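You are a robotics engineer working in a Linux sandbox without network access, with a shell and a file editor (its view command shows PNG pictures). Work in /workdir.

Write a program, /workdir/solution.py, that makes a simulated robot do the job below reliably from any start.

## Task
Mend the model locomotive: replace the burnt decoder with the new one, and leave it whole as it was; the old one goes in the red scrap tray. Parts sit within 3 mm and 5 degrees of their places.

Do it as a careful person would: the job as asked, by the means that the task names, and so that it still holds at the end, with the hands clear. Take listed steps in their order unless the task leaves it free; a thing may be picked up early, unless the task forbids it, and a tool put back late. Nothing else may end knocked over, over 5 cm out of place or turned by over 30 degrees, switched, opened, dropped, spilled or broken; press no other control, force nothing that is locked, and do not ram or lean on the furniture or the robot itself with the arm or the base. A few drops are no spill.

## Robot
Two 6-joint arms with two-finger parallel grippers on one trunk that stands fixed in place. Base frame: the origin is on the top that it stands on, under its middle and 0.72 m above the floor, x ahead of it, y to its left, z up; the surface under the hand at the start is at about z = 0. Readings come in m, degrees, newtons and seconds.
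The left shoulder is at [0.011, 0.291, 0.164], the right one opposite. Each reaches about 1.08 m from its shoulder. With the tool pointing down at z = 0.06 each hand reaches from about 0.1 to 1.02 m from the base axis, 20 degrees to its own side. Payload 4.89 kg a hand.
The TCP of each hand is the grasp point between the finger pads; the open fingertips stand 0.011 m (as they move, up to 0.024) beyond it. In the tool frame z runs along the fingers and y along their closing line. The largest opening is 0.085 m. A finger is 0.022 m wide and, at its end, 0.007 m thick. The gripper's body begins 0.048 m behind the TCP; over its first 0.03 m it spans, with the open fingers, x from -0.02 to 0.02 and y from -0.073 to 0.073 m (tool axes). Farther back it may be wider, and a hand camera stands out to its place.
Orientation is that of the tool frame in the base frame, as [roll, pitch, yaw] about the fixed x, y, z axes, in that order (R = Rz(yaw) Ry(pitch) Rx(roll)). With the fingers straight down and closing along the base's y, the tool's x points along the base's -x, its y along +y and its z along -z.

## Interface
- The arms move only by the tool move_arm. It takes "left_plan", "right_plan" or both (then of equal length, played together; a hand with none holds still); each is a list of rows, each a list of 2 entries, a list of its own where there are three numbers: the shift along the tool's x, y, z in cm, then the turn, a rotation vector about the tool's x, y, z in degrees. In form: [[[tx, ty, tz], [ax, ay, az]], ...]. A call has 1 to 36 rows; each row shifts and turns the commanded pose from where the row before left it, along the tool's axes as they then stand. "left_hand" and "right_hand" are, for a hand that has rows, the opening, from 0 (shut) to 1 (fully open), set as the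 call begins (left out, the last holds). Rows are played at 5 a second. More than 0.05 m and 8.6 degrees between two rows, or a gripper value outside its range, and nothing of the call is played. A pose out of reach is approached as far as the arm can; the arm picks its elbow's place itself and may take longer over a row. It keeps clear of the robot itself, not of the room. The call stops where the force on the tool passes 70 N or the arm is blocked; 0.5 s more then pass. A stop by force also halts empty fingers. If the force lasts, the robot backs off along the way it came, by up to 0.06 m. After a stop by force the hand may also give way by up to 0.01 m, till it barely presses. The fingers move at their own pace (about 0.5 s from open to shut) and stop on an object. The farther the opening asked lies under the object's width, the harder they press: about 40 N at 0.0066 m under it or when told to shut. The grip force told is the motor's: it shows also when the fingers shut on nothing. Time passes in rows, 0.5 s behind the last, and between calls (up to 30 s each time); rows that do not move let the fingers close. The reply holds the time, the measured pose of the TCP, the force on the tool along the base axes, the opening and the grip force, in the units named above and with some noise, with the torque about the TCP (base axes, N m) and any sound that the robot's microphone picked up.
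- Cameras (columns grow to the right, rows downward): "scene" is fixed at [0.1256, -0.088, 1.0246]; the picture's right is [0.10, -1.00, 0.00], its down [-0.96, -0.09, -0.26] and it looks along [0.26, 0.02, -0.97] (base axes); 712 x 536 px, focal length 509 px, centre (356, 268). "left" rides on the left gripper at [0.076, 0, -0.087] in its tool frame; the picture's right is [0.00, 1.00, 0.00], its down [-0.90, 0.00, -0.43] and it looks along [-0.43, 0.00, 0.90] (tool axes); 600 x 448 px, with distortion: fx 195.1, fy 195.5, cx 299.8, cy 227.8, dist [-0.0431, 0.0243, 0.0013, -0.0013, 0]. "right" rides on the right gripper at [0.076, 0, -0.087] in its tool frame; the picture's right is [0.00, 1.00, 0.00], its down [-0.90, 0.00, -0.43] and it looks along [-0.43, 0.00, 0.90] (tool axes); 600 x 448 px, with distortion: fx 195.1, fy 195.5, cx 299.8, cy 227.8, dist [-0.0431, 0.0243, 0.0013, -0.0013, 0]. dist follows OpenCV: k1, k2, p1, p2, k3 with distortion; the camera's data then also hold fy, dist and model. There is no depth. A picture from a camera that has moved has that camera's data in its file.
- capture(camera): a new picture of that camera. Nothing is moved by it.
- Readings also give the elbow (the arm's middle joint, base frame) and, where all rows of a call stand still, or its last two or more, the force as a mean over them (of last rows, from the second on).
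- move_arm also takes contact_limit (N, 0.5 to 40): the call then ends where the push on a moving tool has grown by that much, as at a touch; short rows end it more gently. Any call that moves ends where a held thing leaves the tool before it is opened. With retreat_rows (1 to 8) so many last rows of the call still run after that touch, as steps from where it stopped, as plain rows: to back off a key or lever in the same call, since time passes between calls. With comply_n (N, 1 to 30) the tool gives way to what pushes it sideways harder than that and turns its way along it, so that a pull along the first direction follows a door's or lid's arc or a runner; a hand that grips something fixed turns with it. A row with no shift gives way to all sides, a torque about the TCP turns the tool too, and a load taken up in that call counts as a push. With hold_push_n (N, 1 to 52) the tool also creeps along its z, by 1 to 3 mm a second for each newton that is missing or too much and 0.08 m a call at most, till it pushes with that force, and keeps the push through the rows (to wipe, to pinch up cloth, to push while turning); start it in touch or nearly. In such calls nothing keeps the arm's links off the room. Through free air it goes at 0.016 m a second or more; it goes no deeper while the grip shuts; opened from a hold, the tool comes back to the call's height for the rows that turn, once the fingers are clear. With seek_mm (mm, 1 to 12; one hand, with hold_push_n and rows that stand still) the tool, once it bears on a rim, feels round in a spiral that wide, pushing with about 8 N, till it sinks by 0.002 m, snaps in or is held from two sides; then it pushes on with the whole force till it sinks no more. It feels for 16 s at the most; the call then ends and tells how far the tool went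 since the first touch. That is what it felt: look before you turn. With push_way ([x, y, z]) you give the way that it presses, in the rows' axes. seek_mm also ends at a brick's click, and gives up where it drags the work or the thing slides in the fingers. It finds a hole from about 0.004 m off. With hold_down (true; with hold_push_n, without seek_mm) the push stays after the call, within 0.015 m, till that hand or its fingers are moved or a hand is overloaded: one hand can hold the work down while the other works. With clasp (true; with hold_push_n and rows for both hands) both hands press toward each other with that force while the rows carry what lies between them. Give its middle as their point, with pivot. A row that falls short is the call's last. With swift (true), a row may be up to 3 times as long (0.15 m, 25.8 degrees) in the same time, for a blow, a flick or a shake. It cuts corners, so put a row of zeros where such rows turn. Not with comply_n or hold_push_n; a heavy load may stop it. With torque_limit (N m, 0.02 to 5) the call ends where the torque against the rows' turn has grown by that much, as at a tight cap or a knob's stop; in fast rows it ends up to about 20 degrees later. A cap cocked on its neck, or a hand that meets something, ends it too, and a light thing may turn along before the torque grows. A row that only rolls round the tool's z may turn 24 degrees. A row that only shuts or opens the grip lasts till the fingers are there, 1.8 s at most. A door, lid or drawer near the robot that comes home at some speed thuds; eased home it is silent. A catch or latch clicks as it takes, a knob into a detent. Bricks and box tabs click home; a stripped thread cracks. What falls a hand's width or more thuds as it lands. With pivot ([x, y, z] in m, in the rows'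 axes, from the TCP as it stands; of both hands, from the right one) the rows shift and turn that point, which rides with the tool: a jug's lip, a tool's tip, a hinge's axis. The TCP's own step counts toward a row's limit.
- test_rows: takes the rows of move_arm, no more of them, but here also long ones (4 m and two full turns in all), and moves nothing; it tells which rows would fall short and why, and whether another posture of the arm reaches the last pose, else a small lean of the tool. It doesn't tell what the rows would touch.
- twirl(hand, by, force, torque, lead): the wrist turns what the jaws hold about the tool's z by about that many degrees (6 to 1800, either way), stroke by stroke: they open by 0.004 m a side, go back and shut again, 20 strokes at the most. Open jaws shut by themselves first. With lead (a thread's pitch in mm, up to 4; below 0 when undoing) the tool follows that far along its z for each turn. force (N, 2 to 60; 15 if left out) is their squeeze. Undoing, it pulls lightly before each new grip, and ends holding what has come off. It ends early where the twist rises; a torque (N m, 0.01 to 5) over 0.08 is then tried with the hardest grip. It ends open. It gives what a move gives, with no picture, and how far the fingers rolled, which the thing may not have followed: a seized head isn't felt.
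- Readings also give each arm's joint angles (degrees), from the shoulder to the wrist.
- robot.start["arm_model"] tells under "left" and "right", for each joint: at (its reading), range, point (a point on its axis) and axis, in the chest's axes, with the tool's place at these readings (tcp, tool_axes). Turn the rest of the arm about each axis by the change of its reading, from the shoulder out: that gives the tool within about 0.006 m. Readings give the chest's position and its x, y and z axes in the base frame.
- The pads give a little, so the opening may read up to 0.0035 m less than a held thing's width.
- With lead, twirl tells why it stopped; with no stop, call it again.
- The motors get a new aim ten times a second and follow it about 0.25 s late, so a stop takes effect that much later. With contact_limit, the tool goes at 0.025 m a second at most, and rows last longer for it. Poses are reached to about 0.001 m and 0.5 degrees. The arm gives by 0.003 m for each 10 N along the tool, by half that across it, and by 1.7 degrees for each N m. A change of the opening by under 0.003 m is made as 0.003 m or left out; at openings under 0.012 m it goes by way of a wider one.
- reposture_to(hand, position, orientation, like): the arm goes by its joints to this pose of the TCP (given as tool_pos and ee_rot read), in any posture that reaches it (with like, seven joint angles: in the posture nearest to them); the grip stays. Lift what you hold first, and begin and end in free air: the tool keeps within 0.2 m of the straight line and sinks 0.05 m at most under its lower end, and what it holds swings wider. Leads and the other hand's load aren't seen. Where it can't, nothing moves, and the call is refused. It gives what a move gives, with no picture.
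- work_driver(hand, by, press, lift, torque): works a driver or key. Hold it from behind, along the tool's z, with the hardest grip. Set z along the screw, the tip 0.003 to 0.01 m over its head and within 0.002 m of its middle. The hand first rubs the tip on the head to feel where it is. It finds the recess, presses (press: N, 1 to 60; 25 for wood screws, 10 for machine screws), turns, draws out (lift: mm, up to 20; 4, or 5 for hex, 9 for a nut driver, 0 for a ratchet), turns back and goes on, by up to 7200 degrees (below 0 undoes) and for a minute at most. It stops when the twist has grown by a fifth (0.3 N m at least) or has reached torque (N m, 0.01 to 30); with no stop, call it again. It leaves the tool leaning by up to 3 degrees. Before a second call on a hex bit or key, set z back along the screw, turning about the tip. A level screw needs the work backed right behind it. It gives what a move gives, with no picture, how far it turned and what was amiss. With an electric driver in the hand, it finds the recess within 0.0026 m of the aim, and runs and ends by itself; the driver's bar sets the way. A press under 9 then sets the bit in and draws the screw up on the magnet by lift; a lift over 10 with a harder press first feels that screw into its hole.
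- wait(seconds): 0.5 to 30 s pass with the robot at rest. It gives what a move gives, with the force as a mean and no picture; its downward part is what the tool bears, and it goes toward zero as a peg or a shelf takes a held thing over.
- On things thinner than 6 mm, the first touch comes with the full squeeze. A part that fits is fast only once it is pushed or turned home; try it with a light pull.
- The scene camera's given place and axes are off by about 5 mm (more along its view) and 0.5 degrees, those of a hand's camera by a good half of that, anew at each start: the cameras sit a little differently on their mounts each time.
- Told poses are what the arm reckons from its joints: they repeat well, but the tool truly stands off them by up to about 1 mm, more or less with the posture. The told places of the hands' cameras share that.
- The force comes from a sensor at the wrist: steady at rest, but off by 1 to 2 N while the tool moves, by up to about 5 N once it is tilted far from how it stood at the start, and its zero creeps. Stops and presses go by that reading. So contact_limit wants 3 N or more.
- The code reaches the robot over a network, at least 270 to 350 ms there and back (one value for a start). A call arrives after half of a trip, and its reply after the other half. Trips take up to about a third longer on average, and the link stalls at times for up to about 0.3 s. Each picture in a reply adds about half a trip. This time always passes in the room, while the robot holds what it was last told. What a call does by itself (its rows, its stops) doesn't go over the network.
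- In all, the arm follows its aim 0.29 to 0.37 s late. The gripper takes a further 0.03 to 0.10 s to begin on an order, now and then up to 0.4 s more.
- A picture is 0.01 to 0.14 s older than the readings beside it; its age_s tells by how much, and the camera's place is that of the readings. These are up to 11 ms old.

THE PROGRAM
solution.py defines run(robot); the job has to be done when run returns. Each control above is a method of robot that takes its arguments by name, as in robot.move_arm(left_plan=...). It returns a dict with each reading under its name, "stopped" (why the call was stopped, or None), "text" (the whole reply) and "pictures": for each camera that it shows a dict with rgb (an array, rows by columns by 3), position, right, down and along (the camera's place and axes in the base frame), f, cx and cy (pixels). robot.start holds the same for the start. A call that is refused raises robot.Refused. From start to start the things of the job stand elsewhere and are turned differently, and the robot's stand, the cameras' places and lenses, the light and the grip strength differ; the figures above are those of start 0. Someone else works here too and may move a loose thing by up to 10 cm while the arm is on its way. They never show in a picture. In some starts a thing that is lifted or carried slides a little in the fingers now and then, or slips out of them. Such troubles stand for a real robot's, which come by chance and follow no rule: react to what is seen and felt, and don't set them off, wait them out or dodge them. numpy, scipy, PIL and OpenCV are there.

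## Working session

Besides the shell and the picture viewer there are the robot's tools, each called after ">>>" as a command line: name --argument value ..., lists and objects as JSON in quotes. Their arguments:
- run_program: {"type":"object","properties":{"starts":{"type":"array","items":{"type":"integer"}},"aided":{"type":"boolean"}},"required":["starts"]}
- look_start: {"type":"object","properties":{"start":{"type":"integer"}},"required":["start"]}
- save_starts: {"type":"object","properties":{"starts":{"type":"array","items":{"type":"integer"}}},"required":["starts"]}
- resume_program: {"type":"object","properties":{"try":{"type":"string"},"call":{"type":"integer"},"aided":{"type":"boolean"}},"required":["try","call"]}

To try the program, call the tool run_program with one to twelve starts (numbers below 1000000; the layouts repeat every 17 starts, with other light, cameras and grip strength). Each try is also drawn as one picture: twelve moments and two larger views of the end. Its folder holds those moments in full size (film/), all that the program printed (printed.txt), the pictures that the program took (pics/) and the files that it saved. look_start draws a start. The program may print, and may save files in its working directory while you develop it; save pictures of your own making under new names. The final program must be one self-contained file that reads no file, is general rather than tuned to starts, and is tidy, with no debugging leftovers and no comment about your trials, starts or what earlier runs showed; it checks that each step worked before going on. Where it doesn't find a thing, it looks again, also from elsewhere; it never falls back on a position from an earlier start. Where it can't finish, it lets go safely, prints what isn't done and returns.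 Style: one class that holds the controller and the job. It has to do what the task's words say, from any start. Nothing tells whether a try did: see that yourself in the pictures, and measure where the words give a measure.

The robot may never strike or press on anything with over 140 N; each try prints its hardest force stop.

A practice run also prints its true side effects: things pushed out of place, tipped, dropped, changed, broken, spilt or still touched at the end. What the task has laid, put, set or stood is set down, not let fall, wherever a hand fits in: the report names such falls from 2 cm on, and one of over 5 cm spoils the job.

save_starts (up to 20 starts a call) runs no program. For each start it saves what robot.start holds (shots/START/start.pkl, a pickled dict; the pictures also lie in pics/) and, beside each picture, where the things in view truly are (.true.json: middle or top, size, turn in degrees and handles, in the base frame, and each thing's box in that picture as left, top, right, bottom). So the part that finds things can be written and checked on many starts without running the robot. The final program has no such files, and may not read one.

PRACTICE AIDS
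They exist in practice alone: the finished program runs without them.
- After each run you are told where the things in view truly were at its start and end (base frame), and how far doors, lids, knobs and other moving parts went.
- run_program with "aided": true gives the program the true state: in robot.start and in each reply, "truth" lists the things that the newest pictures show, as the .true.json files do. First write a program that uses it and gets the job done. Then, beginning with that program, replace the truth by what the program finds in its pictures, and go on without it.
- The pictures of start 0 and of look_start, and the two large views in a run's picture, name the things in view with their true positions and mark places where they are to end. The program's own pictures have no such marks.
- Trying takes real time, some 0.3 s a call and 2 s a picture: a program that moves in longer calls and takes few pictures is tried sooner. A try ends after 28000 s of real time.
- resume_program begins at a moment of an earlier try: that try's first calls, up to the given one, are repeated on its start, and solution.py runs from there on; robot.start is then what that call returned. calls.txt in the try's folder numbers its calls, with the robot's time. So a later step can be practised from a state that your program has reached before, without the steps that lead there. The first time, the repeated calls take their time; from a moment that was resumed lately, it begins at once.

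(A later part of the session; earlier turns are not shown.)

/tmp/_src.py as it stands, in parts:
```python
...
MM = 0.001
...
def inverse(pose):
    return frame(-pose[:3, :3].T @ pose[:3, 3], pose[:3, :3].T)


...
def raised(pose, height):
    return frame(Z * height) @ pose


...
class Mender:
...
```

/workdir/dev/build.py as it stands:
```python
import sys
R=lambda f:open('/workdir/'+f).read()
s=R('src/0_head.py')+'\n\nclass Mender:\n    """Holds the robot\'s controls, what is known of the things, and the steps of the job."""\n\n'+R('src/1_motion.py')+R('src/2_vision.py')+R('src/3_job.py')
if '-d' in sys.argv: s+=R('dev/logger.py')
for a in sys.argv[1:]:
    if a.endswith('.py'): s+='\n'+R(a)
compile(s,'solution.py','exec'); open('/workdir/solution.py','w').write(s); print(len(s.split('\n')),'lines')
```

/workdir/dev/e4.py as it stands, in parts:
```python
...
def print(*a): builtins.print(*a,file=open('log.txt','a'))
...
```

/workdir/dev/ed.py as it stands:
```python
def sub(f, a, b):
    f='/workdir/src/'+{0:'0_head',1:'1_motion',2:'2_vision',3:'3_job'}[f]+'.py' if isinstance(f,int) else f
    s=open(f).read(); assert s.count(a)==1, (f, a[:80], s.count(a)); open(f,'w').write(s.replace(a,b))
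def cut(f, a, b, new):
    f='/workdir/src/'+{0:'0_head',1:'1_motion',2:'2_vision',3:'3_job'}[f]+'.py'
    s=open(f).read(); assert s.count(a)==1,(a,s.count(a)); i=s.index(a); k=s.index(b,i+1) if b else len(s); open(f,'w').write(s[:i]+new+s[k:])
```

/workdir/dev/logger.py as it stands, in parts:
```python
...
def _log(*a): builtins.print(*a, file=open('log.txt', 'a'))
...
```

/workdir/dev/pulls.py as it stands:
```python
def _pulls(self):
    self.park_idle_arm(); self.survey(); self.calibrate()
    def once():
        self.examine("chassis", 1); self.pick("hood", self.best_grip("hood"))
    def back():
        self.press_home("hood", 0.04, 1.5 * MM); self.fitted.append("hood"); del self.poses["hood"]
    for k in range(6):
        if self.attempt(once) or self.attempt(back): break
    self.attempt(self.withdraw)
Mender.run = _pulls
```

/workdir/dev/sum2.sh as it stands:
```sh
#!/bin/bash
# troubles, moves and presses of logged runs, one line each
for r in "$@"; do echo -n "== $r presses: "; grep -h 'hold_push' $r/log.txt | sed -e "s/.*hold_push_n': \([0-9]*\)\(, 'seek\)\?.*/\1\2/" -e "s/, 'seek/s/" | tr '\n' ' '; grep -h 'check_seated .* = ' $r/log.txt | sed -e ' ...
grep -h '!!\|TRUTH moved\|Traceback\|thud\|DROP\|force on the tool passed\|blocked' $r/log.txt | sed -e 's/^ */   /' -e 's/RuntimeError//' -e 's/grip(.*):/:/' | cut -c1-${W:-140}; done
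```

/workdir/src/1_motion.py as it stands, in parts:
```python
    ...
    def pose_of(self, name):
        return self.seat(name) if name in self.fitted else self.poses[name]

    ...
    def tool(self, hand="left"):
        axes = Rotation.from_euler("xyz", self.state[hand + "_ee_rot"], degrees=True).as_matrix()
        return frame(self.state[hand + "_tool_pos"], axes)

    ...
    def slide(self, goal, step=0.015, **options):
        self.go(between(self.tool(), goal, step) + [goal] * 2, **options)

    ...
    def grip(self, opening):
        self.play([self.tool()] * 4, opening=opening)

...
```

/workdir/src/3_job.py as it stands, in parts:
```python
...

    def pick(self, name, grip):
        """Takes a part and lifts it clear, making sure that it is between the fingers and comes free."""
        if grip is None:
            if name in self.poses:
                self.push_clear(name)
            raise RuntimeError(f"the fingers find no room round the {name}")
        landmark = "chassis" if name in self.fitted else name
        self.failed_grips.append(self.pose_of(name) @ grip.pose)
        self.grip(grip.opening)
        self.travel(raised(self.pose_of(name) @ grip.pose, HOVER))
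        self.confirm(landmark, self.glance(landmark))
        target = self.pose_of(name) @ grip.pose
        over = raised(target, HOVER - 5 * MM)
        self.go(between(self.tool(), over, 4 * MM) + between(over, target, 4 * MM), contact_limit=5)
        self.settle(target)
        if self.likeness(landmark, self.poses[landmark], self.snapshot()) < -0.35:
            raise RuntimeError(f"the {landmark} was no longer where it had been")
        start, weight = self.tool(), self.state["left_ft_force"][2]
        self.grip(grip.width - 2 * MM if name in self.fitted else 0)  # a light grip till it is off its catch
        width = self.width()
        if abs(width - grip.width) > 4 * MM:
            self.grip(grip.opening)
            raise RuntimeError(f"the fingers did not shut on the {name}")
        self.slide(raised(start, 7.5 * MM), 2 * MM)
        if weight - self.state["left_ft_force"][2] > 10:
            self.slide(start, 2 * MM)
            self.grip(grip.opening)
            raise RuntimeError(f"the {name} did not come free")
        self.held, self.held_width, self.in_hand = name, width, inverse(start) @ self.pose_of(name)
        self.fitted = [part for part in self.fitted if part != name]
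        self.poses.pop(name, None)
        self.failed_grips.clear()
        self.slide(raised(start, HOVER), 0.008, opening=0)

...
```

View /workdir/runs/042_start70/film.png

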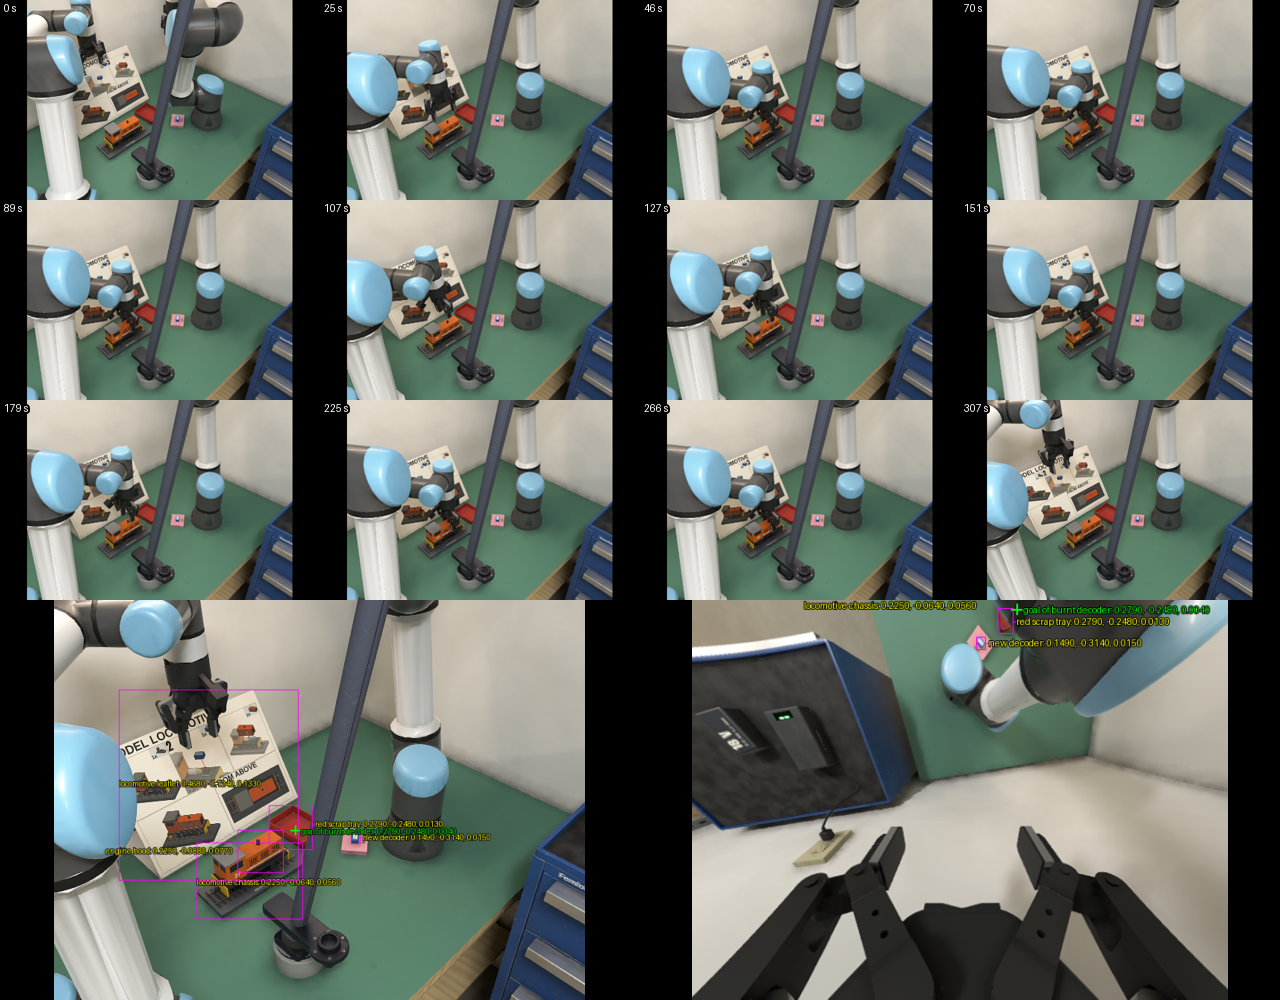

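```bash
cd /workdir && cat > solution.py <<'EOF'
import numpy as np
def run(robot):
    popped = []
    def mv(tag, rows, **k):
        r = robot.move_arm(left_plan=rows, **k)
        h = [l for l in r['text'].split('\n') if 'heard' in l or 'stopped' in l]
        print(tag, r['left_tool_pos'], r['left_ft_force'], r['left_moment'], r['left_gripper_width'], r['left_finger_force'], h)
        if any('pop' in l for l in h): raise StopIteration
        return r
    Z0 = [[0, 0, 0], [0, 0, 0]]
    up = lambda mm: [[0, 0, -mm / 10], [0, 0, 0]]
    def back():
        mv(' down', [up(-2.5)] * 3 + [Z0]); mv(' open', [Z0] * 3, left_hand=0.052 / 0.085)
    try:
        mv('hard', [Z0] * 4, left_hand=0); mv(' lift', [up(2.5)] * 3 + [Z0] * 2); back()
        mv('wide', [Z0] * 3, left_hand=1); mv('hard', [Z0] * 4, left_hand=0); mv(' fast lift', [up(7.5)] + [Z0] * 2); back()
        mv('closing while lifting', [up(2.5)] * 3 + [Z0] * 2, left_hand=0); mv(' more', [up(7.5)] + [Z0] * 2); mv(' ', [up(-7.5)]); back()
        mv('aside', [[[0, 0.3, 0], [0, 0, 0]], Z0]); mv('hard', [Z0] * 4, left_hand=0); mv(' lift', [up(2.5)] * 3 + [Z0] * 2); back()
        mv('aside', [[[0, -0.3, 0], [0, 0, 0]], Z0]); mv('hard', [Z0] * 4, left_hand=0); mv(' lift', [up(2.5)] * 3 + [Z0] * 2); back()
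        mv('yaw', [[[0, 0, 0], [0, 0, 4]], Z0]); mv('hard', [Z0] * 4, left_hand=0); mv(' lift', [up(2.5)] * 3 + [Z0] * 2); back()
        mv('yaw', [[[0, 0, 0], [0, 0, -4]], Z0]); mv('hard', [Z0] * 4, left_hand=0); mv(' lift', [up(2.5)] * 3 + [Z0] * 2); back()
        mv('front', [[[-3, 0, 0], [0, 0, 0]], Z0]); mv('hard', [Z0] * 4, left_hand=0); mv(' lift', [up(2.5)] * 3 + [Z0] * 2); back()
        mv('mid', [[[3, 0, 0], [0, 0, 0]], Z0]); mv('hard', [Z0] * 4, left_hand=0)
        mv(' shake', [up(10), up(-10)] * 4 + [Z0] * 2)
        mv(' lift', [up(2.5)] * 3 + [Z0] * 2)
        for ax in ([0, 5, 0], [5, 0, 0], [0, 0, 5]):
            a = np.array(ax, float)
            for s in (1, -2, 1):
                mv(f' rock {s*a}', [[[0, 0, 0], (a * s / 2).tolist()]] * 2 + [Z0] * 2)
        back()
    except StopIteration:
        print('POPPED')
EOF
```

```text
(no output)
```

>>> resume_program --try "042_start70" --call 46 --aided true

```text
start 70: the program ran to its end; ended at 95 s after 2 calls; force stops 0; side effects: loco hood is still touched; picture: runs/043_start70/film.png
truly, at the start (base frame, m): locomotive chassis middle [0.227, -0.057, 0.056], turned -91.0 degrees; new decoder middle [0.149, -0.314, 0.015], turned -51.0 degrees; engine hood middle [0.226, -0.081, 0.077], turned -91.0 degrees; loco scrap top [0.279, -0.248, 0.004], turned 4.0 degrees; locomotive leaflet middle [0.468, -0.124, 0.133], turned -88.0 degrees; red scrap tray middle [0.279, -0.248, 0.013], turned 4.0 degrees; decoder holder middle [0.149, -0.314, 0.006], turned -51.0 degrees
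truly, at the end (base frame, m): locomotive chassis middle [0.227, -0.056, 0.056], turned -91.0 degrees; new decoder middle [0.149, -0.314, 0.015], turned -51.0 degrees; engine hood middle [0.226, -0.08, 0.084], turned -91.0 degrees; loco scrap top [0.279, -0.248, 0.004], turned 4.0 degrees; red scrap tray middle [0.279, -0.248, 0.013], turned 4.0 degrees; locomotive leaflet middle [0.468, -0.124, 0.133], turned -88.0 degrees; decoder holder middle [0.149, -0.314, 0.006], turned -51.0 degrees
hard [0.2262, -0.0817, 0.081] [0.6, -0.2, -0.1] [0.01, 0.1, -0.01] 0.04 36.8 []
 lift [0.2256, -0.0811, 0.0885] [0.6, 0.2, -1.3] [-0.03, 0.08, 0.0] 0.04 36.7 ['heard: pop']
POPPED
```

```bash
cd /workdir && python3 - <<'EOF'
exec(open('/workdir/dev/ed.py').read())
sub(3, '''        start, weight = self.tool(), self.state["left_ft_force"][2]
        self.grip(grip.width - 2 * MM if name in self.fitted else 0)  # a light grip till it is off its catch
        width = self.width()
        if abs(width - grip.width) > 4 * MM:
            self.grip(grip.opening)
            raise RuntimeError(f"the fingers did not shut on the {name}")
        self.slide(raised(start, 7.5 * MM), 2 * MM)
        if weight - self.state["left_ft_force"][2] > 10:
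            self.slide(start, 2 * MM)
            self.grip(grip.opening)
            raise RuntimeError(f"the {name} did not come free")
        self.held, self.held_width, self.in_hand = name, width, inverse(start) @ self.pose_of(name)
''', '''        start = self.tool()
        self.held_width = self.work_free(name, grip)
        self.held, self.in_hand = name, inverse(start) @ self.pose_of(name)
''')
sub(3, '''    def pick(self, name, grip):
        """Takes a part and lifts it clear, making sure that it is between the fingers and comes free."""
''', '''    def work_free(self, name, grip):
        """Shuts the fingers on a part and lifts it a little, gripping anew while it holds fast. Returns its width."""
        start, unloaded = self.tool(), self.state["left_ft_force"][2]
        for opening in (0, grip.width - 2 * MM) * 2:
            self.grip(opening)
            width = self.width()
            if abs(width - grip.width) > 4 * MM:
                self.grip(grip.opening)
                raise RuntimeError(f"the fingers did not shut on the {name}")
            self.slide(raised(start, 7.5 * MM), 2 * MM)
            if unloaded - self.state["left_ft_force"][2] < 10:
                return width
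            self.slide(start, 2 * MM)
            self.grip(grip.opening)
        raise RuntimeError(f"the {name} did not come free")

    def pick(self, name, grip):
        """Takes a part and lifts it clear, making sure that it is still where it was seen."""
''')
EOF
cat >> dev/logger.py <<'EOF'
_slide = Mender.slide
def _slide2(self, goal, *a, **k):
    _slide(self, goal, *a, **k)
    import sys
    if sys._getframe(1).f_code.co_name == 'work_free' and goal[2, 3] > sys._getframe(1).f_locals['start'][2, 3] + MM:
        L = sys._getframe(1).f_locals
        _log('   PULL', L['name'], 'open', round(L['opening'], 3), 'force', round(L['unloaded'] - self.state['left_ft_force'][2], 1), self.state['left_finger_force'], f"#{self.robot.calls}")
Mender.slide = _slide2
EOF
python3 dev/build.py -d dev/pulls.py
```

```text
1451 lines
```

>>> run_program --starts '[33,37,39,60,64,67,68,69,70]' --aided true

```text
start 33: the program ran to its end; ended at 325 s after 166 calls; force stops 0; side effects: none; picture: runs/044_start33/film.png
truly, at the start (base frame, m): locomotive chassis middle [0.225, 0.028, 0.056], turned -137.0 degrees; new decoder middle [0.31, -0.236, 0.009], turned -141.0 degrees; engine hood middle [0.207, 0.011, 0.077], turned -137.0 degrees; loco scrap top [0.387, -0.332, 0.004], turned -94.0 degrees; red scrap tray middle [0.387, -0.332, 0.013], turned -94.0 degrees; locomotive leaflet middle [0.568, -0.053, 0.133], turned -90.0 degrees; decoder holder middle [0.247, -0.285, 0.006], turned -96.0 degrees
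truly, at the end (base frame, m): locomotive chassis middle [0.224, 0.027, 0.056], turned -137.0 degrees; new decoder middle [0.31, -0.236, 0.009], turned -141.0 degrees; engine hood middle [0.207, 0.01, 0.077], turned -137.0 degrees; loco scrap top [0.387, -0.332, 0.004], turned -94.0 degrees; locomotive leaflet middle [0.568, -0.053, 0.133], turned -90.0 degrees; decoder holder middle [0.247, -0.285, 0.006], turned -96.0 degrees

start 37: the program ran to its end; ended at 313 s after 167 calls; force stops 0; side effects: none; picture: runs/044_start37/film.png
truly, at the start (base frame, m): locomotive chassis middle [0.326, -0.002, 0.056], turned -53.0 degrees; new decoder middle [0.32, -0.261, 0.011], turned 80.0 degrees; engine hood middle [0.341, -0.021, 0.077], turned -53.0 degrees; loco scrap top [0.491, -0.247, 0.004], turned -99.0 degrees; locomotive leaflet middle [0.576, 0.059, 0.133], turned -96.0 degrees; red scrap tray middle [0.491, -0.247, 0.013], turned -99.0 degrees
truly, at the end (base frame, m): locomotive chassis middle [0.321, -0.003, 0.056], turned -55.0 degrees; new decoder middle [0.32, -0.261, 0.011], turned 80.0 degrees; engine hood middle [0.335, -0.022, 0.077], turned -54.0 degrees; loco scrap top [0.491, -0.247, 0.004], turned -99.0 degrees; decoder holder middle [0.307, -0.201, 0.006], turned -109.0 degrees; locomotive leaflet middle [0.576, 0.059, 0.133], turned -96.0 degrees

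start 39: the program ran to its end; ended at 320 s after 166 calls; force stops 0; side effects: none; picture: runs/044_start39/film.png
truly, at the start (base frame, m): locomotive chassis middle [0.169, 0.039, 0.056], turned -98.0 degrees; new decoder middle [0.114, -0.274, 0.009], turned 64.0 degrees; engine hood middle [0.165, 0.015, 0.077], turned -98.0 degrees; loco scrap top [0.186, -0.288, 0.004], turned -91.0 degrees; locomotive leaflet middle [0.364, -0.127, 0.133], turned -87.0 degrees
truly, at the end (base frame, m): locomotive chassis middle [0.17, 0.039, 0.056], turned -97.0 degrees; new decoder middle [0.114, -0.274, 0.009], turned 64.0 degrees; engine hood middle [0.167, 0.015, 0.077], turned -97.0 degrees; loco scrap top [0.186, -0.288, 0.004], turned -91.0 degrees; locomotive leaflet middle [0.364, -0.127, 0.133], turned -87.0 degrees; red scrap tray middle [0.186, -0.288, 0.013], turned -91.0 degrees

start 60: the program ran to its end; ended at 322 s after 167 calls; force stops 0; side effects: none; picture: runs/044_start60/film.png
truly, at the start (base frame, m): locomotive chassis middle [0.251, 0.08, 0.056], turned -30.0 degrees; new decoder middle [0.294, -0.197, 0.009], turned -144.0 degrees; engine hood middle [0.272, 0.068, 0.077], turned -30.0 degrees; loco scrap top [0.457, -0.283, 0.004], turned -94.0 degrees; locomotive leaflet middle [0.563, 0.064, 0.133], turned -104.0 degrees; red scrap tray middle [0.457, -0.283, 0.013], turned -94.0 degrees; decoder holder middle [0.311, -0.282, 0.006], turned -107.0 degrees
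truly, at the end (base frame, m): locomotive chassis middle [0.247, 0.08, 0.056], turned -31.0 degrees; new decoder middle [0.294, -0.197, 0.009], turned -144.0 degrees; engine hood middle [0.268, 0.068, 0.077], turned -31.0 degrees; loco scrap top [0.457, -0.283, 0.004], turned -94.0 degrees; locomotive leaflet middle [0.563, 0.064, 0.133], turned -104.0 degrees; decoder holder middle [0.311, -0.282, 0.006], turned -107.0 degrees

start 64: the program ran to its end; ended at 307 s after 169 calls; force stops 0; side effects: none; picture: runs/044_start64/film.png
truly, at the start (base frame, m): locomotive chassis middle [0.327, -0.055, 0.056], turned -87.0 degrees; new decoder middle [0.285, -0.259, 0.008], turned -47.0 degrees; engine hood middle [0.328, -0.079, 0.077], turned -87.0 degrees; loco scrap top [0.4, -0.317, 0.004], turned -89.0 degrees; locomotive leaflet middle [0.566, -0.075, 0.133], turned -90.0 degrees; red scrap tray middle [0.4, -0.317, 0.013], turned -89.0 degrees
truly, at the end (base frame, m): locomotive chassis middle [0.328, -0.055, 0.056], turned -86.0 degrees; new decoder middle [0.285, -0.259, 0.008], turned -47.0 degrees; engine hood middle [0.33, -0.079, 0.077], turned -86.0 degrees; loco scrap top [0.4, -0.317, 0.004], turned -89.0 degrees; locomotive leaflet middle [0.566, -0.075, 0.133], turned -90.0 degrees; decoder holder middle [0.241, -0.281, 0.006], turned -69.0 degrees

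start 67: the program ran to its end; ended at 313 s after 167 calls; force stops 0; side effects: none; picture: runs/044_start67/film.png
truly, at the start (base frame, m): locomotive chassis middle [0.225, 0.028, 0.056], turned -137.0 degrees; new decoder middle [0.31, -0.236, 0.009], turned -141.0 degrees; engine hood middle [0.207, 0.011, 0.077], turned -137.0 degrees; loco scrap top [0.387, -0.332, 0.004], turned -94.0 degrees; locomotive leaflet middle [0.568, -0.053, 0.133], turned -90.0 degrees; red scrap tray middle [0.387, -0.332, 0.013], turned -94.0 degrees
truly, at the end (base frame, m): locomotive chassis middle [0.222, 0.029, 0.056], turned -138.0 degrees; new decoder middle [0.31, -0.236, 0.009], turned -141.0 degrees; engine hood middle [0.205, 0.013, 0.077], turned -138.0 degrees; loco scrap top [0.387, -0.332, 0.004], turned -94.0 degrees; locomotive leaflet middle [0.568, -0.053, 0.133], turned -90.0 degrees; decoder holder middle [0.247, -0.285, 0.006], turned -96.0 degrees

start 68: the program ran to its end; ended at 320 s after 168 calls; force stops 0; side effects: none; picture: runs/044_start68/film.png
truly, at the start (base frame, m): locomotive chassis middle [0.28, -0.026, 0.056], turned -54.0 degrees; new decoder middle [0.282, -0.28, 0.011], turned 72.0 degrees; engine hood middle [0.294, -0.045, 0.077], turned -54.0 degrees; loco scrap top [0.44, -0.233, 0.004], turned -101.0 degrees; locomotive leaflet middle [0.625, 0.025, 0.133], turned -88.0 degrees; red scrap tray middle [0.44, -0.233, 0.013], turned -101.0 degrees; decoder holder middle [0.312, -0.23, 0.006], turned -94.0 degrees
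truly, at the end (base frame, m): locomotive chassis middle [0.277, -0.027, 0.056], turned -55.0 degrees; new decoder middle [0.282, -0.28, 0.011], turned 72.0 degrees; engine hood middle [0.291, -0.046, 0.077], turned -55.0 degrees; loco scrap top [0.44, -0.233, 0.004], turned -101.0 degrees; decoder holder middle [0.312, -0.23, 0.006], turned -94.0 degrees; locomotive leaflet middle [0.625, 0.025, 0.133], turned -88.0 degrees; red scrap tray middle [0.44, -0.233, 0.013], turned -101.0 degrees

start 69: the program ran to its end; ended at 331 s after 168 calls; force stops 0; side effects: none; picture: runs/044_start69/film.png
truly, at the start (base frame, m): locomotive chassis middle [0.22, -0.087, 0.056], turned -95.0 degrees; new decoder middle [0.313, -0.236, 0.009], turned -165.0 degrees; engine hood middle [0.218, -0.111, 0.077], turned -95.0 degrees; loco scrap top [0.4, -0.258, 0.004], turned -91.0 degrees; locomotive leaflet middle [0.559, -0.114, 0.133], turned -90.0 degrees; red scrap tray middle [0.4, -0.258, 0.013], turned -91.0 degrees
truly, at the end (base frame, m): locomotive chassis middle [0.219, -0.086, 0.056], turned -96.0 degrees; new decoder middle [0.313, -0.236, 0.009], turned -165.0 degrees; engine hood middle [0.217, -0.11, 0.077], turned -95.0 degrees; loco scrap top [0.4, -0.258, 0.004], turned -91.0 degrees; locomotive leaflet middle [0.559, -0.114, 0.133], turned -90.0 degrees; red scrap tray middle [0.4, -0.258, 0.013], turned -91.0 degrees; decoder holder middle [0.285, -0.299, 0.006], turned -83.0 degrees

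start 70: the program ran to its end; ended at 317 s after 165 calls; force stops 0; side effects: none; picture: runs/044_start70/film.png
truly, at the start (base frame, m): locomotive chassis middle [0.227, -0.057, 0.056], turned -91.0 degrees; new decoder middle [0.149, -0.314, 0.015], turned -51.0 degrees; engine hood middle [0.226, -0.081, 0.077], turned -91.0 degrees; loco scrap top [0.279, -0.248, 0.004], turned 4.0 degrees; locomotive leaflet middle [0.468, -0.124, 0.133], turned -88.0 degrees; red scrap tray middle [0.279, -0.248, 0.013], turned 4.0 degrees; decoder holder middle [0.149, -0.314, 0.006], turned -51.0 degrees
truly, at the end (base frame, m): locomotive chassis middle [0.225, -0.056, 0.056], turned -92.0 degrees; new decoder middle [0.149, -0.314, 0.015], turned -51.0 degrees; engine hood middle [0.224, -0.08, 0.077], turned -92.0 degrees; loco scrap top [0.279, -0.248, 0.004], turned 4.0 degrees; locomotive leaflet middle [0.468, -0.124, 0.133], turned -88.0 degrees; red scrap tray middle [0.279, -0.248, 0.013], turned 4.0 degrees
```

```bash
cd /workdir && for r in runs/044_*; do echo -n "$r: "; grep -h 'PULL\|!!\|heard: pop' $r/log.txt | awk '/PULL/{printf "%s:%s ", ($4==0?"H":"L"), $6} /!!/{printf "[!!] "} /pop/{ if ($0 ~ /left_hand/) printf "(g)"; else printf "(p)"}'; echo; done
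```

```text
runs/044_start33: (g)H:0.5 (p)H:1.1 (p)H:1.0 (p)H:0.5 (p)H:0.3 (p)H:1.1 
runs/044_start37: (g)H:0.8 (p)H:0.4 (p)H:1.3 (p)H:0.5 (p)H:0.2 (p)H:0.9 
runs/044_start39: (g)H:1.7 (p)H:0.5 (p)H:1.5 (p)H:1.5 (p)H:0.6 (p)H:1.1 
runs/044_start60: (g)H:1.1 (p)H:1.2 (p)H:1.0 (p)H:1.4 (p)H:0.7 (p)H:0.4 
runs/044_start64: (p)H:0.1 (p)H:0.6 (p)H:0.0 (p)H:0.6 (p)H:0.9 (p)H:1.2 
runs/044_start67: (p)H:1.4 (p)H:1.1 (p)H:0.9 (p)H:0.5 (p)H:1.5 (p)H:0.5 
runs/044_start68: (g)H:-0.2 (p)H:0.5 (p)H:0.0 (p)H:1.1 (p)H:0.7 (p)H:0.7 
runs/044_start69: (g)H:1.2 (p)H:0.9 (p)H:0.9 (p)H:0.8 (p)H:0.6 (p)H:0.8 
runs/044_start70: (g)H:0.7 (p)H:0.7 (p)H:1.2 (p)H:0.8 (p)H:-0.1 (p)H:1.0 
```

```bash
cd /workdir && python3 dev/build.py -d && cp -r src src_v4
```

```text
1440 lines
```

>>> run_program --starts '[71,72,73,74,75,76,77,78,79]' --aided true

```text
start 71: the program ran to its end; ended at 322 s after 156 calls; force stops 0; side effects: none; picture: runs/045_start71/film.png
truly, at the start (base frame, m): locomotive chassis middle [0.326, -0.002, 0.056], turned -53.0 degrees; new decoder middle [0.32, -0.261, 0.011], turned 80.0 degrees; engine hood middle [0.341, -0.021, 0.077], turned -53.0 degrees; loco scrap top [0.491, -0.247, 0.004], turned -99.0 degrees; red scrap tray middle [0.491, -0.247, 0.013], turned -99.0 degrees; locomotive leaflet middle [0.576, 0.059, 0.133], turned -96.0 degrees; decoder holder middle [0.307, -0.201, 0.006], turned -109.0 degrees
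truly, at the end (base frame, m): locomotive chassis middle [0.326, -0.002, 0.056], turned -53.0 degrees; engine hood middle [0.341, -0.021, 0.077], turned -53.0 degrees; burnt decoder middle [0.492, -0.246, 0.013], turned -67.0 degrees; loco scrap top [0.491, -0.247, 0.004], turned -99.0 degrees; decoder holder middle [0.307, -0.201, 0.006], turned -109.0 degrees; locomotive leaflet middle [0.576, 0.059, 0.133], turned -96.0 degrees
The new decoder is in, the hood is back on and the old decoder lies in the scrap tray.

start 72: the program ran to its end; ended at 287 s after 137 calls; force stops 0; side effects: none; picture: runs/045_start72/film.png
truly, at the start (base frame, m): locomotive chassis middle [0.404, -0.017, 0.056], turned -110.0 degrees; new decoder middle [0.273, -0.214, 0.011], turned 107.0 degrees; engine hood middle [0.396, -0.04, 0.077], turned -110.0 degrees; loco scrap top [0.434, -0.247, 0.004], turned -87.0 degrees; locomotive leaflet middle [0.618, -0.025, 0.133], turned -90.0 degrees; red scrap tray middle [0.434, -0.247, 0.013], turned -87.0 degrees
truly, at the end (base frame, m): locomotive chassis middle [0.404, -0.018, 0.056], turned -110.0 degrees; engine hood middle [0.396, -0.04, 0.077], turned -110.0 degrees; burnt decoder middle [0.435, -0.247, 0.013], turned -118.0 degrees; loco scrap top [0.434, -0.247, 0.004], turned -87.0 degrees; decoder holder middle [0.311, -0.257, 0.006], turned -77.0 degrees; locomotive leaflet middle [0.618, -0.025, 0.133], turned -90.0 degrees; red scrap tray middle [0.434, -0.247, 0.013], turned -87.0 degrees
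The new decoder is in, the hood is back on and the old decoder lies in the scrap tray.

start 73: the program ran to its end; ended at 534 s after 221 calls; force stops 0; side effects: none; picture: runs/045_start73/film.png
truly, at the start (base frame, m): locomotive chassis middle [0.169, 0.039, 0.056], turned -98.0 degrees; new decoder middle [0.114, -0.274, 0.009], turned 64.0 degrees; engine hood middle [0.165, 0.015, 0.077], turned -98.0 degrees; loco scrap top [0.186, -0.288, 0.004], turned -91.0 degrees; locomotive leaflet middle [0.364, -0.127, 0.133], turned -87.0 degrees; red scrap tray middle [0.186, -0.288, 0.013], turned -91.0 degrees; decoder holder middle [0.048, -0.287, 0.006], turned -105.0 degrees
truly, at the end (base frame, m): locomotive chassis middle [0.168, 0.039, 0.056], turned -98.0 degrees; engine hood middle [0.165, 0.015, 0.077], turned -97.0 degrees; burnt decoder middle [0.211, -0.257, 0.013], turned -90.0 degrees; loco scrap top [0.187, -0.288, 0.004], turned -91.0 degrees; locomotive leaflet middle [0.364, -0.127, 0.133], turned -87.0 degrees; red scrap tray middle [0.187, -0.288, 0.013], turned -91.0 degrees
The new decoder is in, the hood is back on and the old decoder lies in the scrap tray.

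start 74: the program ran to its end; ended at 276 s after 136 calls; force stops 0; side effects: none; picture: runs/045_start74/film.png
truly, at the start (base frame, m): locomotive chassis middle [0.188, -0.037, 0.056], turned -69.0 degrees; new decoder middle [0.259, -0.283, 0.015], turned -69.0 degrees; engine hood middle [0.197, -0.059, 0.077], turned -69.0 degrees; loco scrap top [0.384, -0.2, 0.004], turned -74.0 degrees; locomotive leaflet middle [0.561, -0.082, 0.133], turned -89.0 degrees; decoder holder middle [0.259, -0.283, 0.006], turned -69.0 degrees; red scrap tray middle [0.384, -0.2, 0.013], turned -74.0 degrees
truly, at the end (base frame, m): locomotive chassis middle [0.187, -0.037, 0.056], turned -69.0 degrees; engine hood middle [0.196, -0.06, 0.077], turned -69.0 degrees; burnt decoder middle [0.385, -0.202, 0.013], turned -72.0 degrees; loco scrap top [0.384, -0.2, 0.004], turned -74.0 degrees; locomotive leaflet middle [0.561, -0.082, 0.133], turned -89.0 degrees; red scrap tray middle [0.384, -0.2, 0.013], turned -74.0 degrees; decoder holder middle [0.259, -0.283, 0.006], turned -69.0 degrees
The new decoder is in, the hood is back on and the old decoder lies in the scrap tray.

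start 75: the program ran to its end; ended at 279 s after 136 calls; force stops 0; side effects: none; picture: runs/045_start75/film.png
truly, at the start (base frame, m): locomotive chassis middle [0.24, 0.024, 0.056], turned -121.0 degrees; new decoder middle [0.23, -0.254, 0.015], turned -72.0 degrees; engine hood middle [0.228, 0.004, 0.077], turned -121.0 degrees; loco scrap top [0.385, -0.342, 0.004], turned -99.0 degrees; locomotive leaflet middle [0.555, -0.104, 0.133], turned -91.0 degrees; red scrap tray middle [0.385, -0.342, 0.013], turned -99.0 degrees; decoder holder middle [0.23, -0.254, 0.006], turned -72.0 degrees
truly, at the end (base frame, m): locomotive chassis middle [0.24, 0.024, 0.056], turned -121.0 degrees; engine hood middle [0.228, 0.004, 0.077], turned -121.0 degrees; burnt decoder middle [0.384, -0.342, 0.013], turned -129.0 degrees; loco scrap top [0.385, -0.342, 0.004], turned -99.0 degrees; locomotive leaflet middle [0.555, -0.104, 0.133], turned -91.0 degrees; decoder holder middle [0.23, -0.254, 0.006], turned -72.0 degrees
The new decoder is in, the hood is back on and the old decoder lies in the scrap tray.

start 76: the program ran to its end; ended at 270 s after 130 calls; force stops 0; side effects: none; picture: runs/045_start76/film.png
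truly, at the start (base frame, m): locomotive chassis middle [0.285, -0.013, 0.056], turned -67.0 degrees; new decoder middle [0.361, -0.189, 0.011], turned 115.0 degrees; engine hood middle [0.295, -0.035, 0.077], turned -67.0 degrees; loco scrap top [0.485, -0.272, 0.004], turned -116.0 degrees; locomotive leaflet middle [0.554, 0.066, 0.133], turned -107.0 degrees; red scrap tray middle [0.485, -0.272, 0.013], turned -116.0 degrees; decoder holder middle [0.361, -0.242, 0.006], turned -80.0 degrees
truly, at the end (base frame, m): locomotive chassis middle [0.285, -0.013, 0.056], turned -67.0 degrees; engine hood middle [0.294, -0.035, 0.077], turned -67.0 degrees; burnt decoder middle [0.484, -0.272, 0.015], turned -117.0 degrees; loco scrap top [0.485, -0.273, 0.004], turned -116.0 degrees; locomotive leaflet middle [0.554, 0.066, 0.133], turned -107.0 degrees; decoder holder middle [0.361, -0.242, 0.006], turned -80.0 degrees
The new decoder is in, the hood is back on and the old decoder lies in the scrap tray.

start 77: the program ran to its end; ended at 276 s after 137 calls; force stops 0; side effects: none; picture: runs/045_start77/film.png
truly, at the start (base frame, m): locomotive chassis middle [0.251, 0.08, 0.056], turned -30.0 degrees; new decoder middle [0.294, -0.197, 0.009], turned -144.0 degrees; engine hood middle [0.272, 0.068, 0.077], turned -30.0 degrees; loco scrap top [0.457, -0.283, 0.004], turned -94.0 degrees; locomotive leaflet middle [0.563, 0.064, 0.133], turned -104.0 degrees; red scrap tray middle [0.457, -0.283, 0.013], turned -94.0 degrees; decoder holder middle [0.311, -0.282, 0.006], turned -107.0 degrees
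truly, at the end (base frame, m): locomotive chassis middle [0.251, 0.08, 0.056], turned -30.0 degrees; engine hood middle [0.271, 0.068, 0.077], turned -30.0 degrees; burnt decoder middle [0.462, -0.282, 0.013], turned -124.0 degrees; loco scrap top [0.457, -0.283, 0.004], turned -94.0 degrees; locomotive leaflet middle [0.563, 0.064, 0.133], turned -104.0 degrees; decoder holder middle [0.311, -0.282, 0.006], turned -107.0 degrees
The new decoder is in, the hood is back on and the old decoder lies in the scrap tray.

start 78: the program ran to its end; ended at 334 s after 160 calls; force stops 0; side effects: none; picture: runs/045_start78/film.png
truly, at the start (base frame, m): locomotive chassis middle [0.306, -0.003, 0.056], turned -128.0 degrees; new decoder middle [0.257, -0.339, 0.009], turned -24.0 degrees; engine hood middle [0.292, -0.022, 0.077], turned -128.0 degrees; loco scrap top [0.382, -0.256, 0.004], turned -178.0 degrees; locomotive leaflet middle [0.572, -0.102, 0.133], turned -92.0 degrees; red scrap tray middle [0.382, -0.256, 0.013], turned -178.0 degrees
truly, at the end (base frame, m): locomotive chassis middle [0.306, -0.002, 0.056], turned -128.0 degrees; engine hood middle [0.291, -0.021, 0.077], turned -129.0 degrees; burnt decoder middle [0.383, -0.258, 0.013], turned -117.0 degrees; loco scrap top [0.382, -0.256, 0.004], turned -178.0 degrees; locomotive leaflet middle [0.572, -0.102, 0.133], turned -92.0 degrees; decoder holder middle [0.264, -0.269, 0.006], turned -85.0 degrees; red scrap tray middle [0.382, -0.256, 0.013], turned -178.0 degrees
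The new decoder is in, the hood is back on and the old decoder lies in the scrap tray.

start 79: the program ran to its end; ended at 335 s after 157 calls; force stops 0; side effects: none; picture: runs/045_start79/film.png
truly, at the start (base frame, m): locomotive chassis middle [0.278, -0.056, 0.056], turned -128.0 degrees; new decoder middle [0.276, -0.291, 0.008], turned -176.0 degrees; engine hood middle [0.263, -0.075, 0.077], turned -128.0 degrees; loco scrap top [0.394, -0.334, 0.004], turned -82.0 degrees; locomotive leaflet middle [0.566, -0.008, 0.133], turned -94.0 degrees; red scrap tray middle [0.394, -0.334, 0.013], turned -82.0 degrees
truly, at the end (base frame, m): locomotive chassis middle [0.277, -0.055, 0.056], turned -129.0 degrees; engine hood middle [0.262, -0.074, 0.077], turned -128.0 degrees; burnt decoder middle [0.393, -0.331, 0.013], turned -115.0 degrees; loco scrap top [0.394, -0.334, 0.004], turned -82.0 degrees; locomotive leaflet middle [0.566, -0.008, 0.133], turned -94.0 degrees; decoder holder middle [0.242, -0.242, 0.006], turned -113.0 degrees
The new decoder is in, the hood is back on and the old decoder lies in the scrap tray.
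```

```bash
cd /workdir && bash dev/sum2.sh runs/045_*; grep -h PULL runs/045_*/log.txt | awk '{print $2,$3,$4,$5,$6,$7,$8}' | tr '\n' ';' | cut -c1-2500; echo; grep -n 'pick\|set_down\|!!\|TRUTH' runs/045_start73/log.txt | cut -c1-220
```

```text
== runs/045_start71 presses: 26s 26s -53.0 -53.0 
   TRUTH moved engine hood [0.341, -0.021, 0.077] -53.0 -> [0.342, -0.021, 0.084] -53.0 0
   TRUTH moved burnt decoder [0.355, -0.039, 0.064] -53.0 -> [0.355, -0.039, 0.072] -53.0 0
   TRUTH moved new decoder [0.321, -0.261, 0.012] 79.0 -> [0.321, -0.261, 0.019] 79.0 32
   TRUTH moved new decoder [0.2, -0.201, 0.009] 80.0 -> [0.2, -0.201, 0.017] 80.0 0
   TRUTH moved engine hood [0.381, 0.16, 0.025] -59.0 -> [0.381, 0.161, 0.032] -59.0 1
== runs/045_start72 presses: 26s 26 -110.0 -110.0 
   TRUTH moved engine hood [0.396, -0.04, 0.077] -110.0 -> [0.396, -0.041, 0.083] -110.0 0
   TRUTH moved burnt decoder [0.388, -0.062, 0.064] -110.0 -> [0.388, -0.062, 0.071] -110.0 0
   TRUTH moved new decoder [0.273, -0.213, 0.011] 108.0 -> [0.273, -0.213, 0.018] 108.0 23
   TRUTH moved engine hood [0.422, 0.201, 0.025] -120.0 -> [0.422, 0.201, 0.032] -120.0 1
== runs/045_start73 presses: 26 26s 36s -98.0 -97.0 
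   TRUTH moved engine hood [0.165, 0.015, 0.077] -98.0 -> [0.165, 0.015, 0.084] -98.0 0
   TRUTH moved burnt decoder [0.162, -0.008, 0.065] -98.0 -> [0.163, -0.008, 0.07] -98.0 0
   TRUTH moved burnt decoder [0.188, -0.289, 0.013] -90.0 -> [0.21, -0.257, 0.013] -90.0 0
   !! settle [113.3, -273.7, 27.5]h-25.6t168.4:  the arm fell short of its aim
   TRUTH moved new decoder [0.114, -0.275, 0.009] 65.0 -> [0.114, -0.275, 0.017] 65.0 87
   TRUTH moved new decoder [0.258, 0.218, 0.009] 120.0 -> [0.258, 0.218, 0.017] 120.0 90
   TRUTH moved new decoder [0.257, 0.218, 0.009] 121.0 -> [0.256, 0.218, 0.017] 121.0 42
   TRUTH moved new decoder [0.261, 0.218, 0.009] 120.0 -> [0.261, 0.219, 0.016] 120.0 2
   TRUTH moved engine hood [0.361, 0.24, 0.025] -100.0 -> [0.361, 0.241, 0.032] -100.0 0
== runs/045_start74 presses: 26 26 -69.0 -69.0 
   TRUTH moved engine hood [0.196, -0.059, 0.077] -68.0 -> [0.195, -0.06, 0.084] -69.0 0
   TRUTH moved burnt decoder [0.205, -0.081, 0.064] -69.0 -> [0.203, -0.082, 0.072] -69.0 1
   TRUTH moved new decoder [0.258, -0.284, 0.015] -70.0 -> [0.258, -0.283, 0.022] -70.0 1
   TRUTH moved engine hood [0.279, 0.1, 0.025] -60.0 -> [0.28, 0.1, 0.032] -60.0 0
== runs/045_start75 presses: 26s 26 -121.0 -121.0 
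   TRUTH moved engine hood [0.228, 0.004, 0.077] -121.0 -> [0.227, 0.004, 0.083] -121.0 0
   TRUTH moved burnt decoder [0.215, -0.016, 0.065] -121.0 -> [0.215, -0.015, 0.07] -121.0 0
   TRUTH moved new decoder [0.23, -0.254, 0.015] -72.0 -> [0.23, -0.253, 0.022] -72.0 0
   TRUTH moved engine hood [0.38, 0.18, 0.025] -120.0 -> [0.38, 0.18, 0.032] -120.0 0
== runs/045_start76 presses: 26s 26 -67.0 -67.0 
   TRUTH moved engine hood [0.295, -0.035, 0.077] -67.0 -> [0.295, -0.035, 0.083] -67.0 0
   TRUTH moved burnt decoder [0.304, -0.057, 0.064] -67.0 -> [0.303, -0.056, 0.071] -67.0 1
   TRUTH moved new decoder [0.361, -0.189, 0.011] 114.0 -> [0.361, -0.189, 0.018] 114.0 33
   TRUTH moved engine hood [0.36, 0.161, 0.025] -60.0 -> [0.36, 0.161, 0.032] -60.0 0
== runs/045_start77 presses: 26 26 -30.0 -30.0 
   TRUTH moved engine hood [0.272, 0.069, 0.077] -30.0 -> [0.272, 0.069, 0.084] -30.0 0
   TRUTH moved burnt decoder [0.291, 0.057, 0.064] -30.0 -> [0.292, 0.056, 0.071] -30.0 0
   TRUTH moved burnt decoder [0.46, -0.284, 0.014] -124.0 -> [0.462, -0.282, 0.013] -124.0 0
   TRUTH moved new decoder [0.293, -0.197, 0.009] -144.0 -> [0.293, -0.197, 0.017] -144.0 1
   TRUTH moved engine hood [0.36, 0.179, 0.025] -39.0 -> [0.36, 0.179, 0.032] -39.0 0
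== runs/045_start78 presses: 26s 26 -128.0 -129.0 
   TRUTH moved engine hood [0.291, -0.021, 0.077] -128.0 -> [0.291, -0.021, 0.084] -128.0 0
   TRUTH moved burnt decoder [0.277, -0.04, 0.064] -128.0 -> [0.277, -0.04, 0.071] -128.0 0
   TRUTH moved new decoder [0.256, -0.338, 0.009] -25.0 -> [0.256, -0.338, 0.016] -25.0 2
   TRUTH moved new decoder [0.181, -0.179, 0.009] -21.0 -> [0.18, -0.178, 0.016] -21.0 1
   TRUTH moved engine hood [0.4, 0.18, 0.025] -120.0 -> [0.4, 0.181, 0.032] -120.0 0
== runs/045_start79 presses: 26s 26s -128.0 -128.0 
   TRUTH moved engine hood [0.262, -0.075, 0.077] -129.0 -> [0.262, -0.074, 0.083] -129.0 0
   TRUTH moved burnt decoder [0.248, -0.092, 0.064] -129.0 -> [0.247, -0.092, 0.071] -129.0 1
   TRUTH moved new decoder [0.275, -0.291, 0.009] -177.0 -> [0.275, -0.291, 0.016] -177.0 43
   TRUTH moved new decoder [0.361, -0.139, 0.009] 160.0 -> [0.361, -0.138, 0.016] 160.0 1
   TRUTH moved engine hood [0.361, 0.14, 0.025] -120.0 -> [0.384, 0.207, 0.025] -122.0 0
   TRUTH moved engine hood [0.384, 0.207, 0.025] -122.0 -> [0.393, 0.229, 0.025] -122.0 0
   TRUTH moved engine hood [0.392, 0.23, 0.025] -122.0 -> [0.392, 0.23, 0.032] -122.0 0
hood open 0 force 0.7 31.7 #26;old decoder open 0 force 0.4 31.2;new decoder open 0 force 0.5 31.7;new decoder open 0 force 0.6 32.1;hood open 0 force 0.8 31.6 #134;hood open 0 force 1.1 37.4 #27;old decoder open 0 force 0.7 37.8;new decoder open 0 force 0.5 37.9;hood open 0 force 1.1 38.2 #114;hood open 0 force 0.6 37.3 #27;old decoder open 0 force 0.0 38.0;new decoder open 0 force 0.6 37.9;new decoder open 0 force 0.3 38.1;new decoder open 0 force 0.7 38.1;new decoder open 0 force 1.0 37.7;hood open 0 force 1.2 37.4 #199;hood open 0 force 1.1 41.6 #27;old decoder open 0 force 0.2 41.7;new decoder open 0 force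 0.2 42.1;hood open 0 force 0.7 40.9 #113;hood open 0 force 0.5 38.8 #26;old decoder open 0 force 1.1 39.2;new decoder open 0 force 0.2 38.7;hood open 0 force 0.9 38.7 #113;hood open 0 force -0.1 28.4 #25;old decoder open 0 force 0.3 29.0;new decoder open 0 force 0.3 28.7;hood open 0 force 0.8 28.8 #107;hood open 0 force 1.1 41.9 #26;old decoder open 0 force 1.2 41.7;new decoder open 0 force 1.3 41.8;hood open 0 force 0.4 42.4 #114;hood open 0 force 1.1 35.3 #27;old decoder open 0 force 0.1 35.5;new decoder open 0 force 0.4 35.7;new decoder open 0 force 0.7 35.6;hood open 0 force 0.8 35.4 #137;hood open 0 force 0.8 37.1 #26;old decoder open 0 force 1.1 36.7;new decoder open 0 force 0.3 37.3;new decoder open 0 force 0.6 37.0;hood open 0 force 1.1 36.7 #134;

27: 42.8 #18 > pick hood grip([-0.0, 0.0, 9.7]h180.0t180.0 [0. 0. 0.] o0.052 c0.00)
31:      TRUTH moved engine hood [0.165, 0.015, 0.077] -98.0 -> [0.165, 0.015, 0.084] -98.0 0
33: pick hood grip([-0.0, 0.0, 9.7]h180.0t180.0 [0. 0. 0.] o0.052 c0.00) = None [ 0.31  0.4  10.  ] TRUE [0.165, 0.015, 0.112] -98.0 0 (0.2s)
34: 63.4 #28 > set_down list48
48: 87.5 #40 > pick old decoder grip([-0.0, 0.0, 18.1]h180.0t180.0 [0. 0. 0.] o0.030 c0.25)
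52:      TRUTH moved burnt decoder [0.162, -0.008, 0.065] -98.0 -> [0.163, -0.008, 0.07] -98.0 0
54: pick old decoder grip([-0.0, 0.0, 18.1]h180.0t180.0 [0. 0. 0.] o0.030 c0.25) = None [-0.71 -0.43 17.7 ] TRUE [0.162, -0.008, 0.099] -98.0 0 (0.2s)
58: 111.0 #52 > set_down list216 tray
77:      TRUTH moved burnt decoder [0.188, -0.289, 0.013] -90.0 -> [0.21, -0.257, 0.013] -90.0 0
83: 154.6 #70 > pick new decoder grip([0.0, 19.3, -3.4]h90.0t80.0 [ 77.  77. -64.] o0.042 c8.26)
86:  !! settle [113.3, -273.7, 27.5]h-25.6t168.4: RuntimeError the arm fell short of its aim
99: 203.6 #85 > pick new decoder grip([0.0, 20.2, -3.0]h0.0t90.0 [   0. -127.  127.] o0.030 c10.96)
102:      TRUTH moved new decoder [0.114, -0.275, 0.009] 65.0 -> [0.114, -0.275, 0.017] 65.0 87
104: pick new decoder grip([0.0, 20.2, -3.0]h0.0t90.0 [   0. -127.  127.] o0.030 c10.96) = None [ 0.24  2.77 19.74] TRUE [0.114, -0.275, 0.044] 65.0 87 (0.2s)
105: 230.9 #95 > set_down list232
120: 261.5 #109 > pick new decoder grip([-0.0, 19.9, 16.7]h90.0t130.0 [ 39. -39.  84.] o0.042 c5.26)
123:      TRUTH moved new decoder [0.258, 0.218, 0.009] 120.0 -> [0.258, 0.218, 0.017] 120.0 90
125: pick new decoder grip([-0.0, 19.9, 16.7]h90.0t130.0 [ 39. -39.  84.] o0.042 c5.26) = None [-0.09 -0.64 26.57] TRUE [0.257, 0.217, 0.044] 120.0 90 (0.1s)
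126: 290.2 #119 > set_down list232
142: 316.8 #133 > pick new decoder grip([-0.0, 8.7, 15.1]h90.0t150.0 [ 24. -24.  88.] o0.042 c1.25)
145:      TRUTH moved new decoder [0.257, 0.218, 0.009] 121.0 -> [0.256, 0.218, 0.017] 121.0 42
147: pick new decoder grip([-0.0, 8.7, 15.1]h90.0t150.0 [ 24. -24.  88.] o0.042 c1.25) = None [ 0.07 -0.1  17.71] TRUE [0.256, 0.218, 0.043] 121.0 42 (0.1s)
148: 340.3 #141 > set_down list124
163: 367.7 #155 > pick new decoder grip([-0.0, 0.0, 16.0]h180.0t180.0 [0. 0. 0.] o0.030 c0.00)
166:      TRUTH moved new decoder [0.261, 0.218, 0.009] 120.0 -> [0.261, 0.219, 0.016] 120.0 2
168: pick new decoder grip([-0.0, 0.0, 16.0]h180.0t180.0 [0. 0. 0.] o0.030 c0.00) = None [-0.42  0.75 14.84] TRUE [0.261, 0.219, 0.044] 120.0 2 (0.2s)
197: 450.3 #191 > pick hood grip([-0.0, 0.0, 9.7]h180.0t180.0 [0. 0. 0.] o0.052 c0.00)
200:      TRUTH moved engine hood [0.361, 0.24, 0.025] -100.0 -> [0.361, 0.241, 0.032] -100.0 0
202: pick hood grip([-0.0, 0.0, 9.7]h180.0t180.0 [0. 0. 0.] o0.052 c0.00) = None [0.19 0.03 9.62] TRUE [0.361, 0.241, 0.06] -100.0 0 (0.1s)
```

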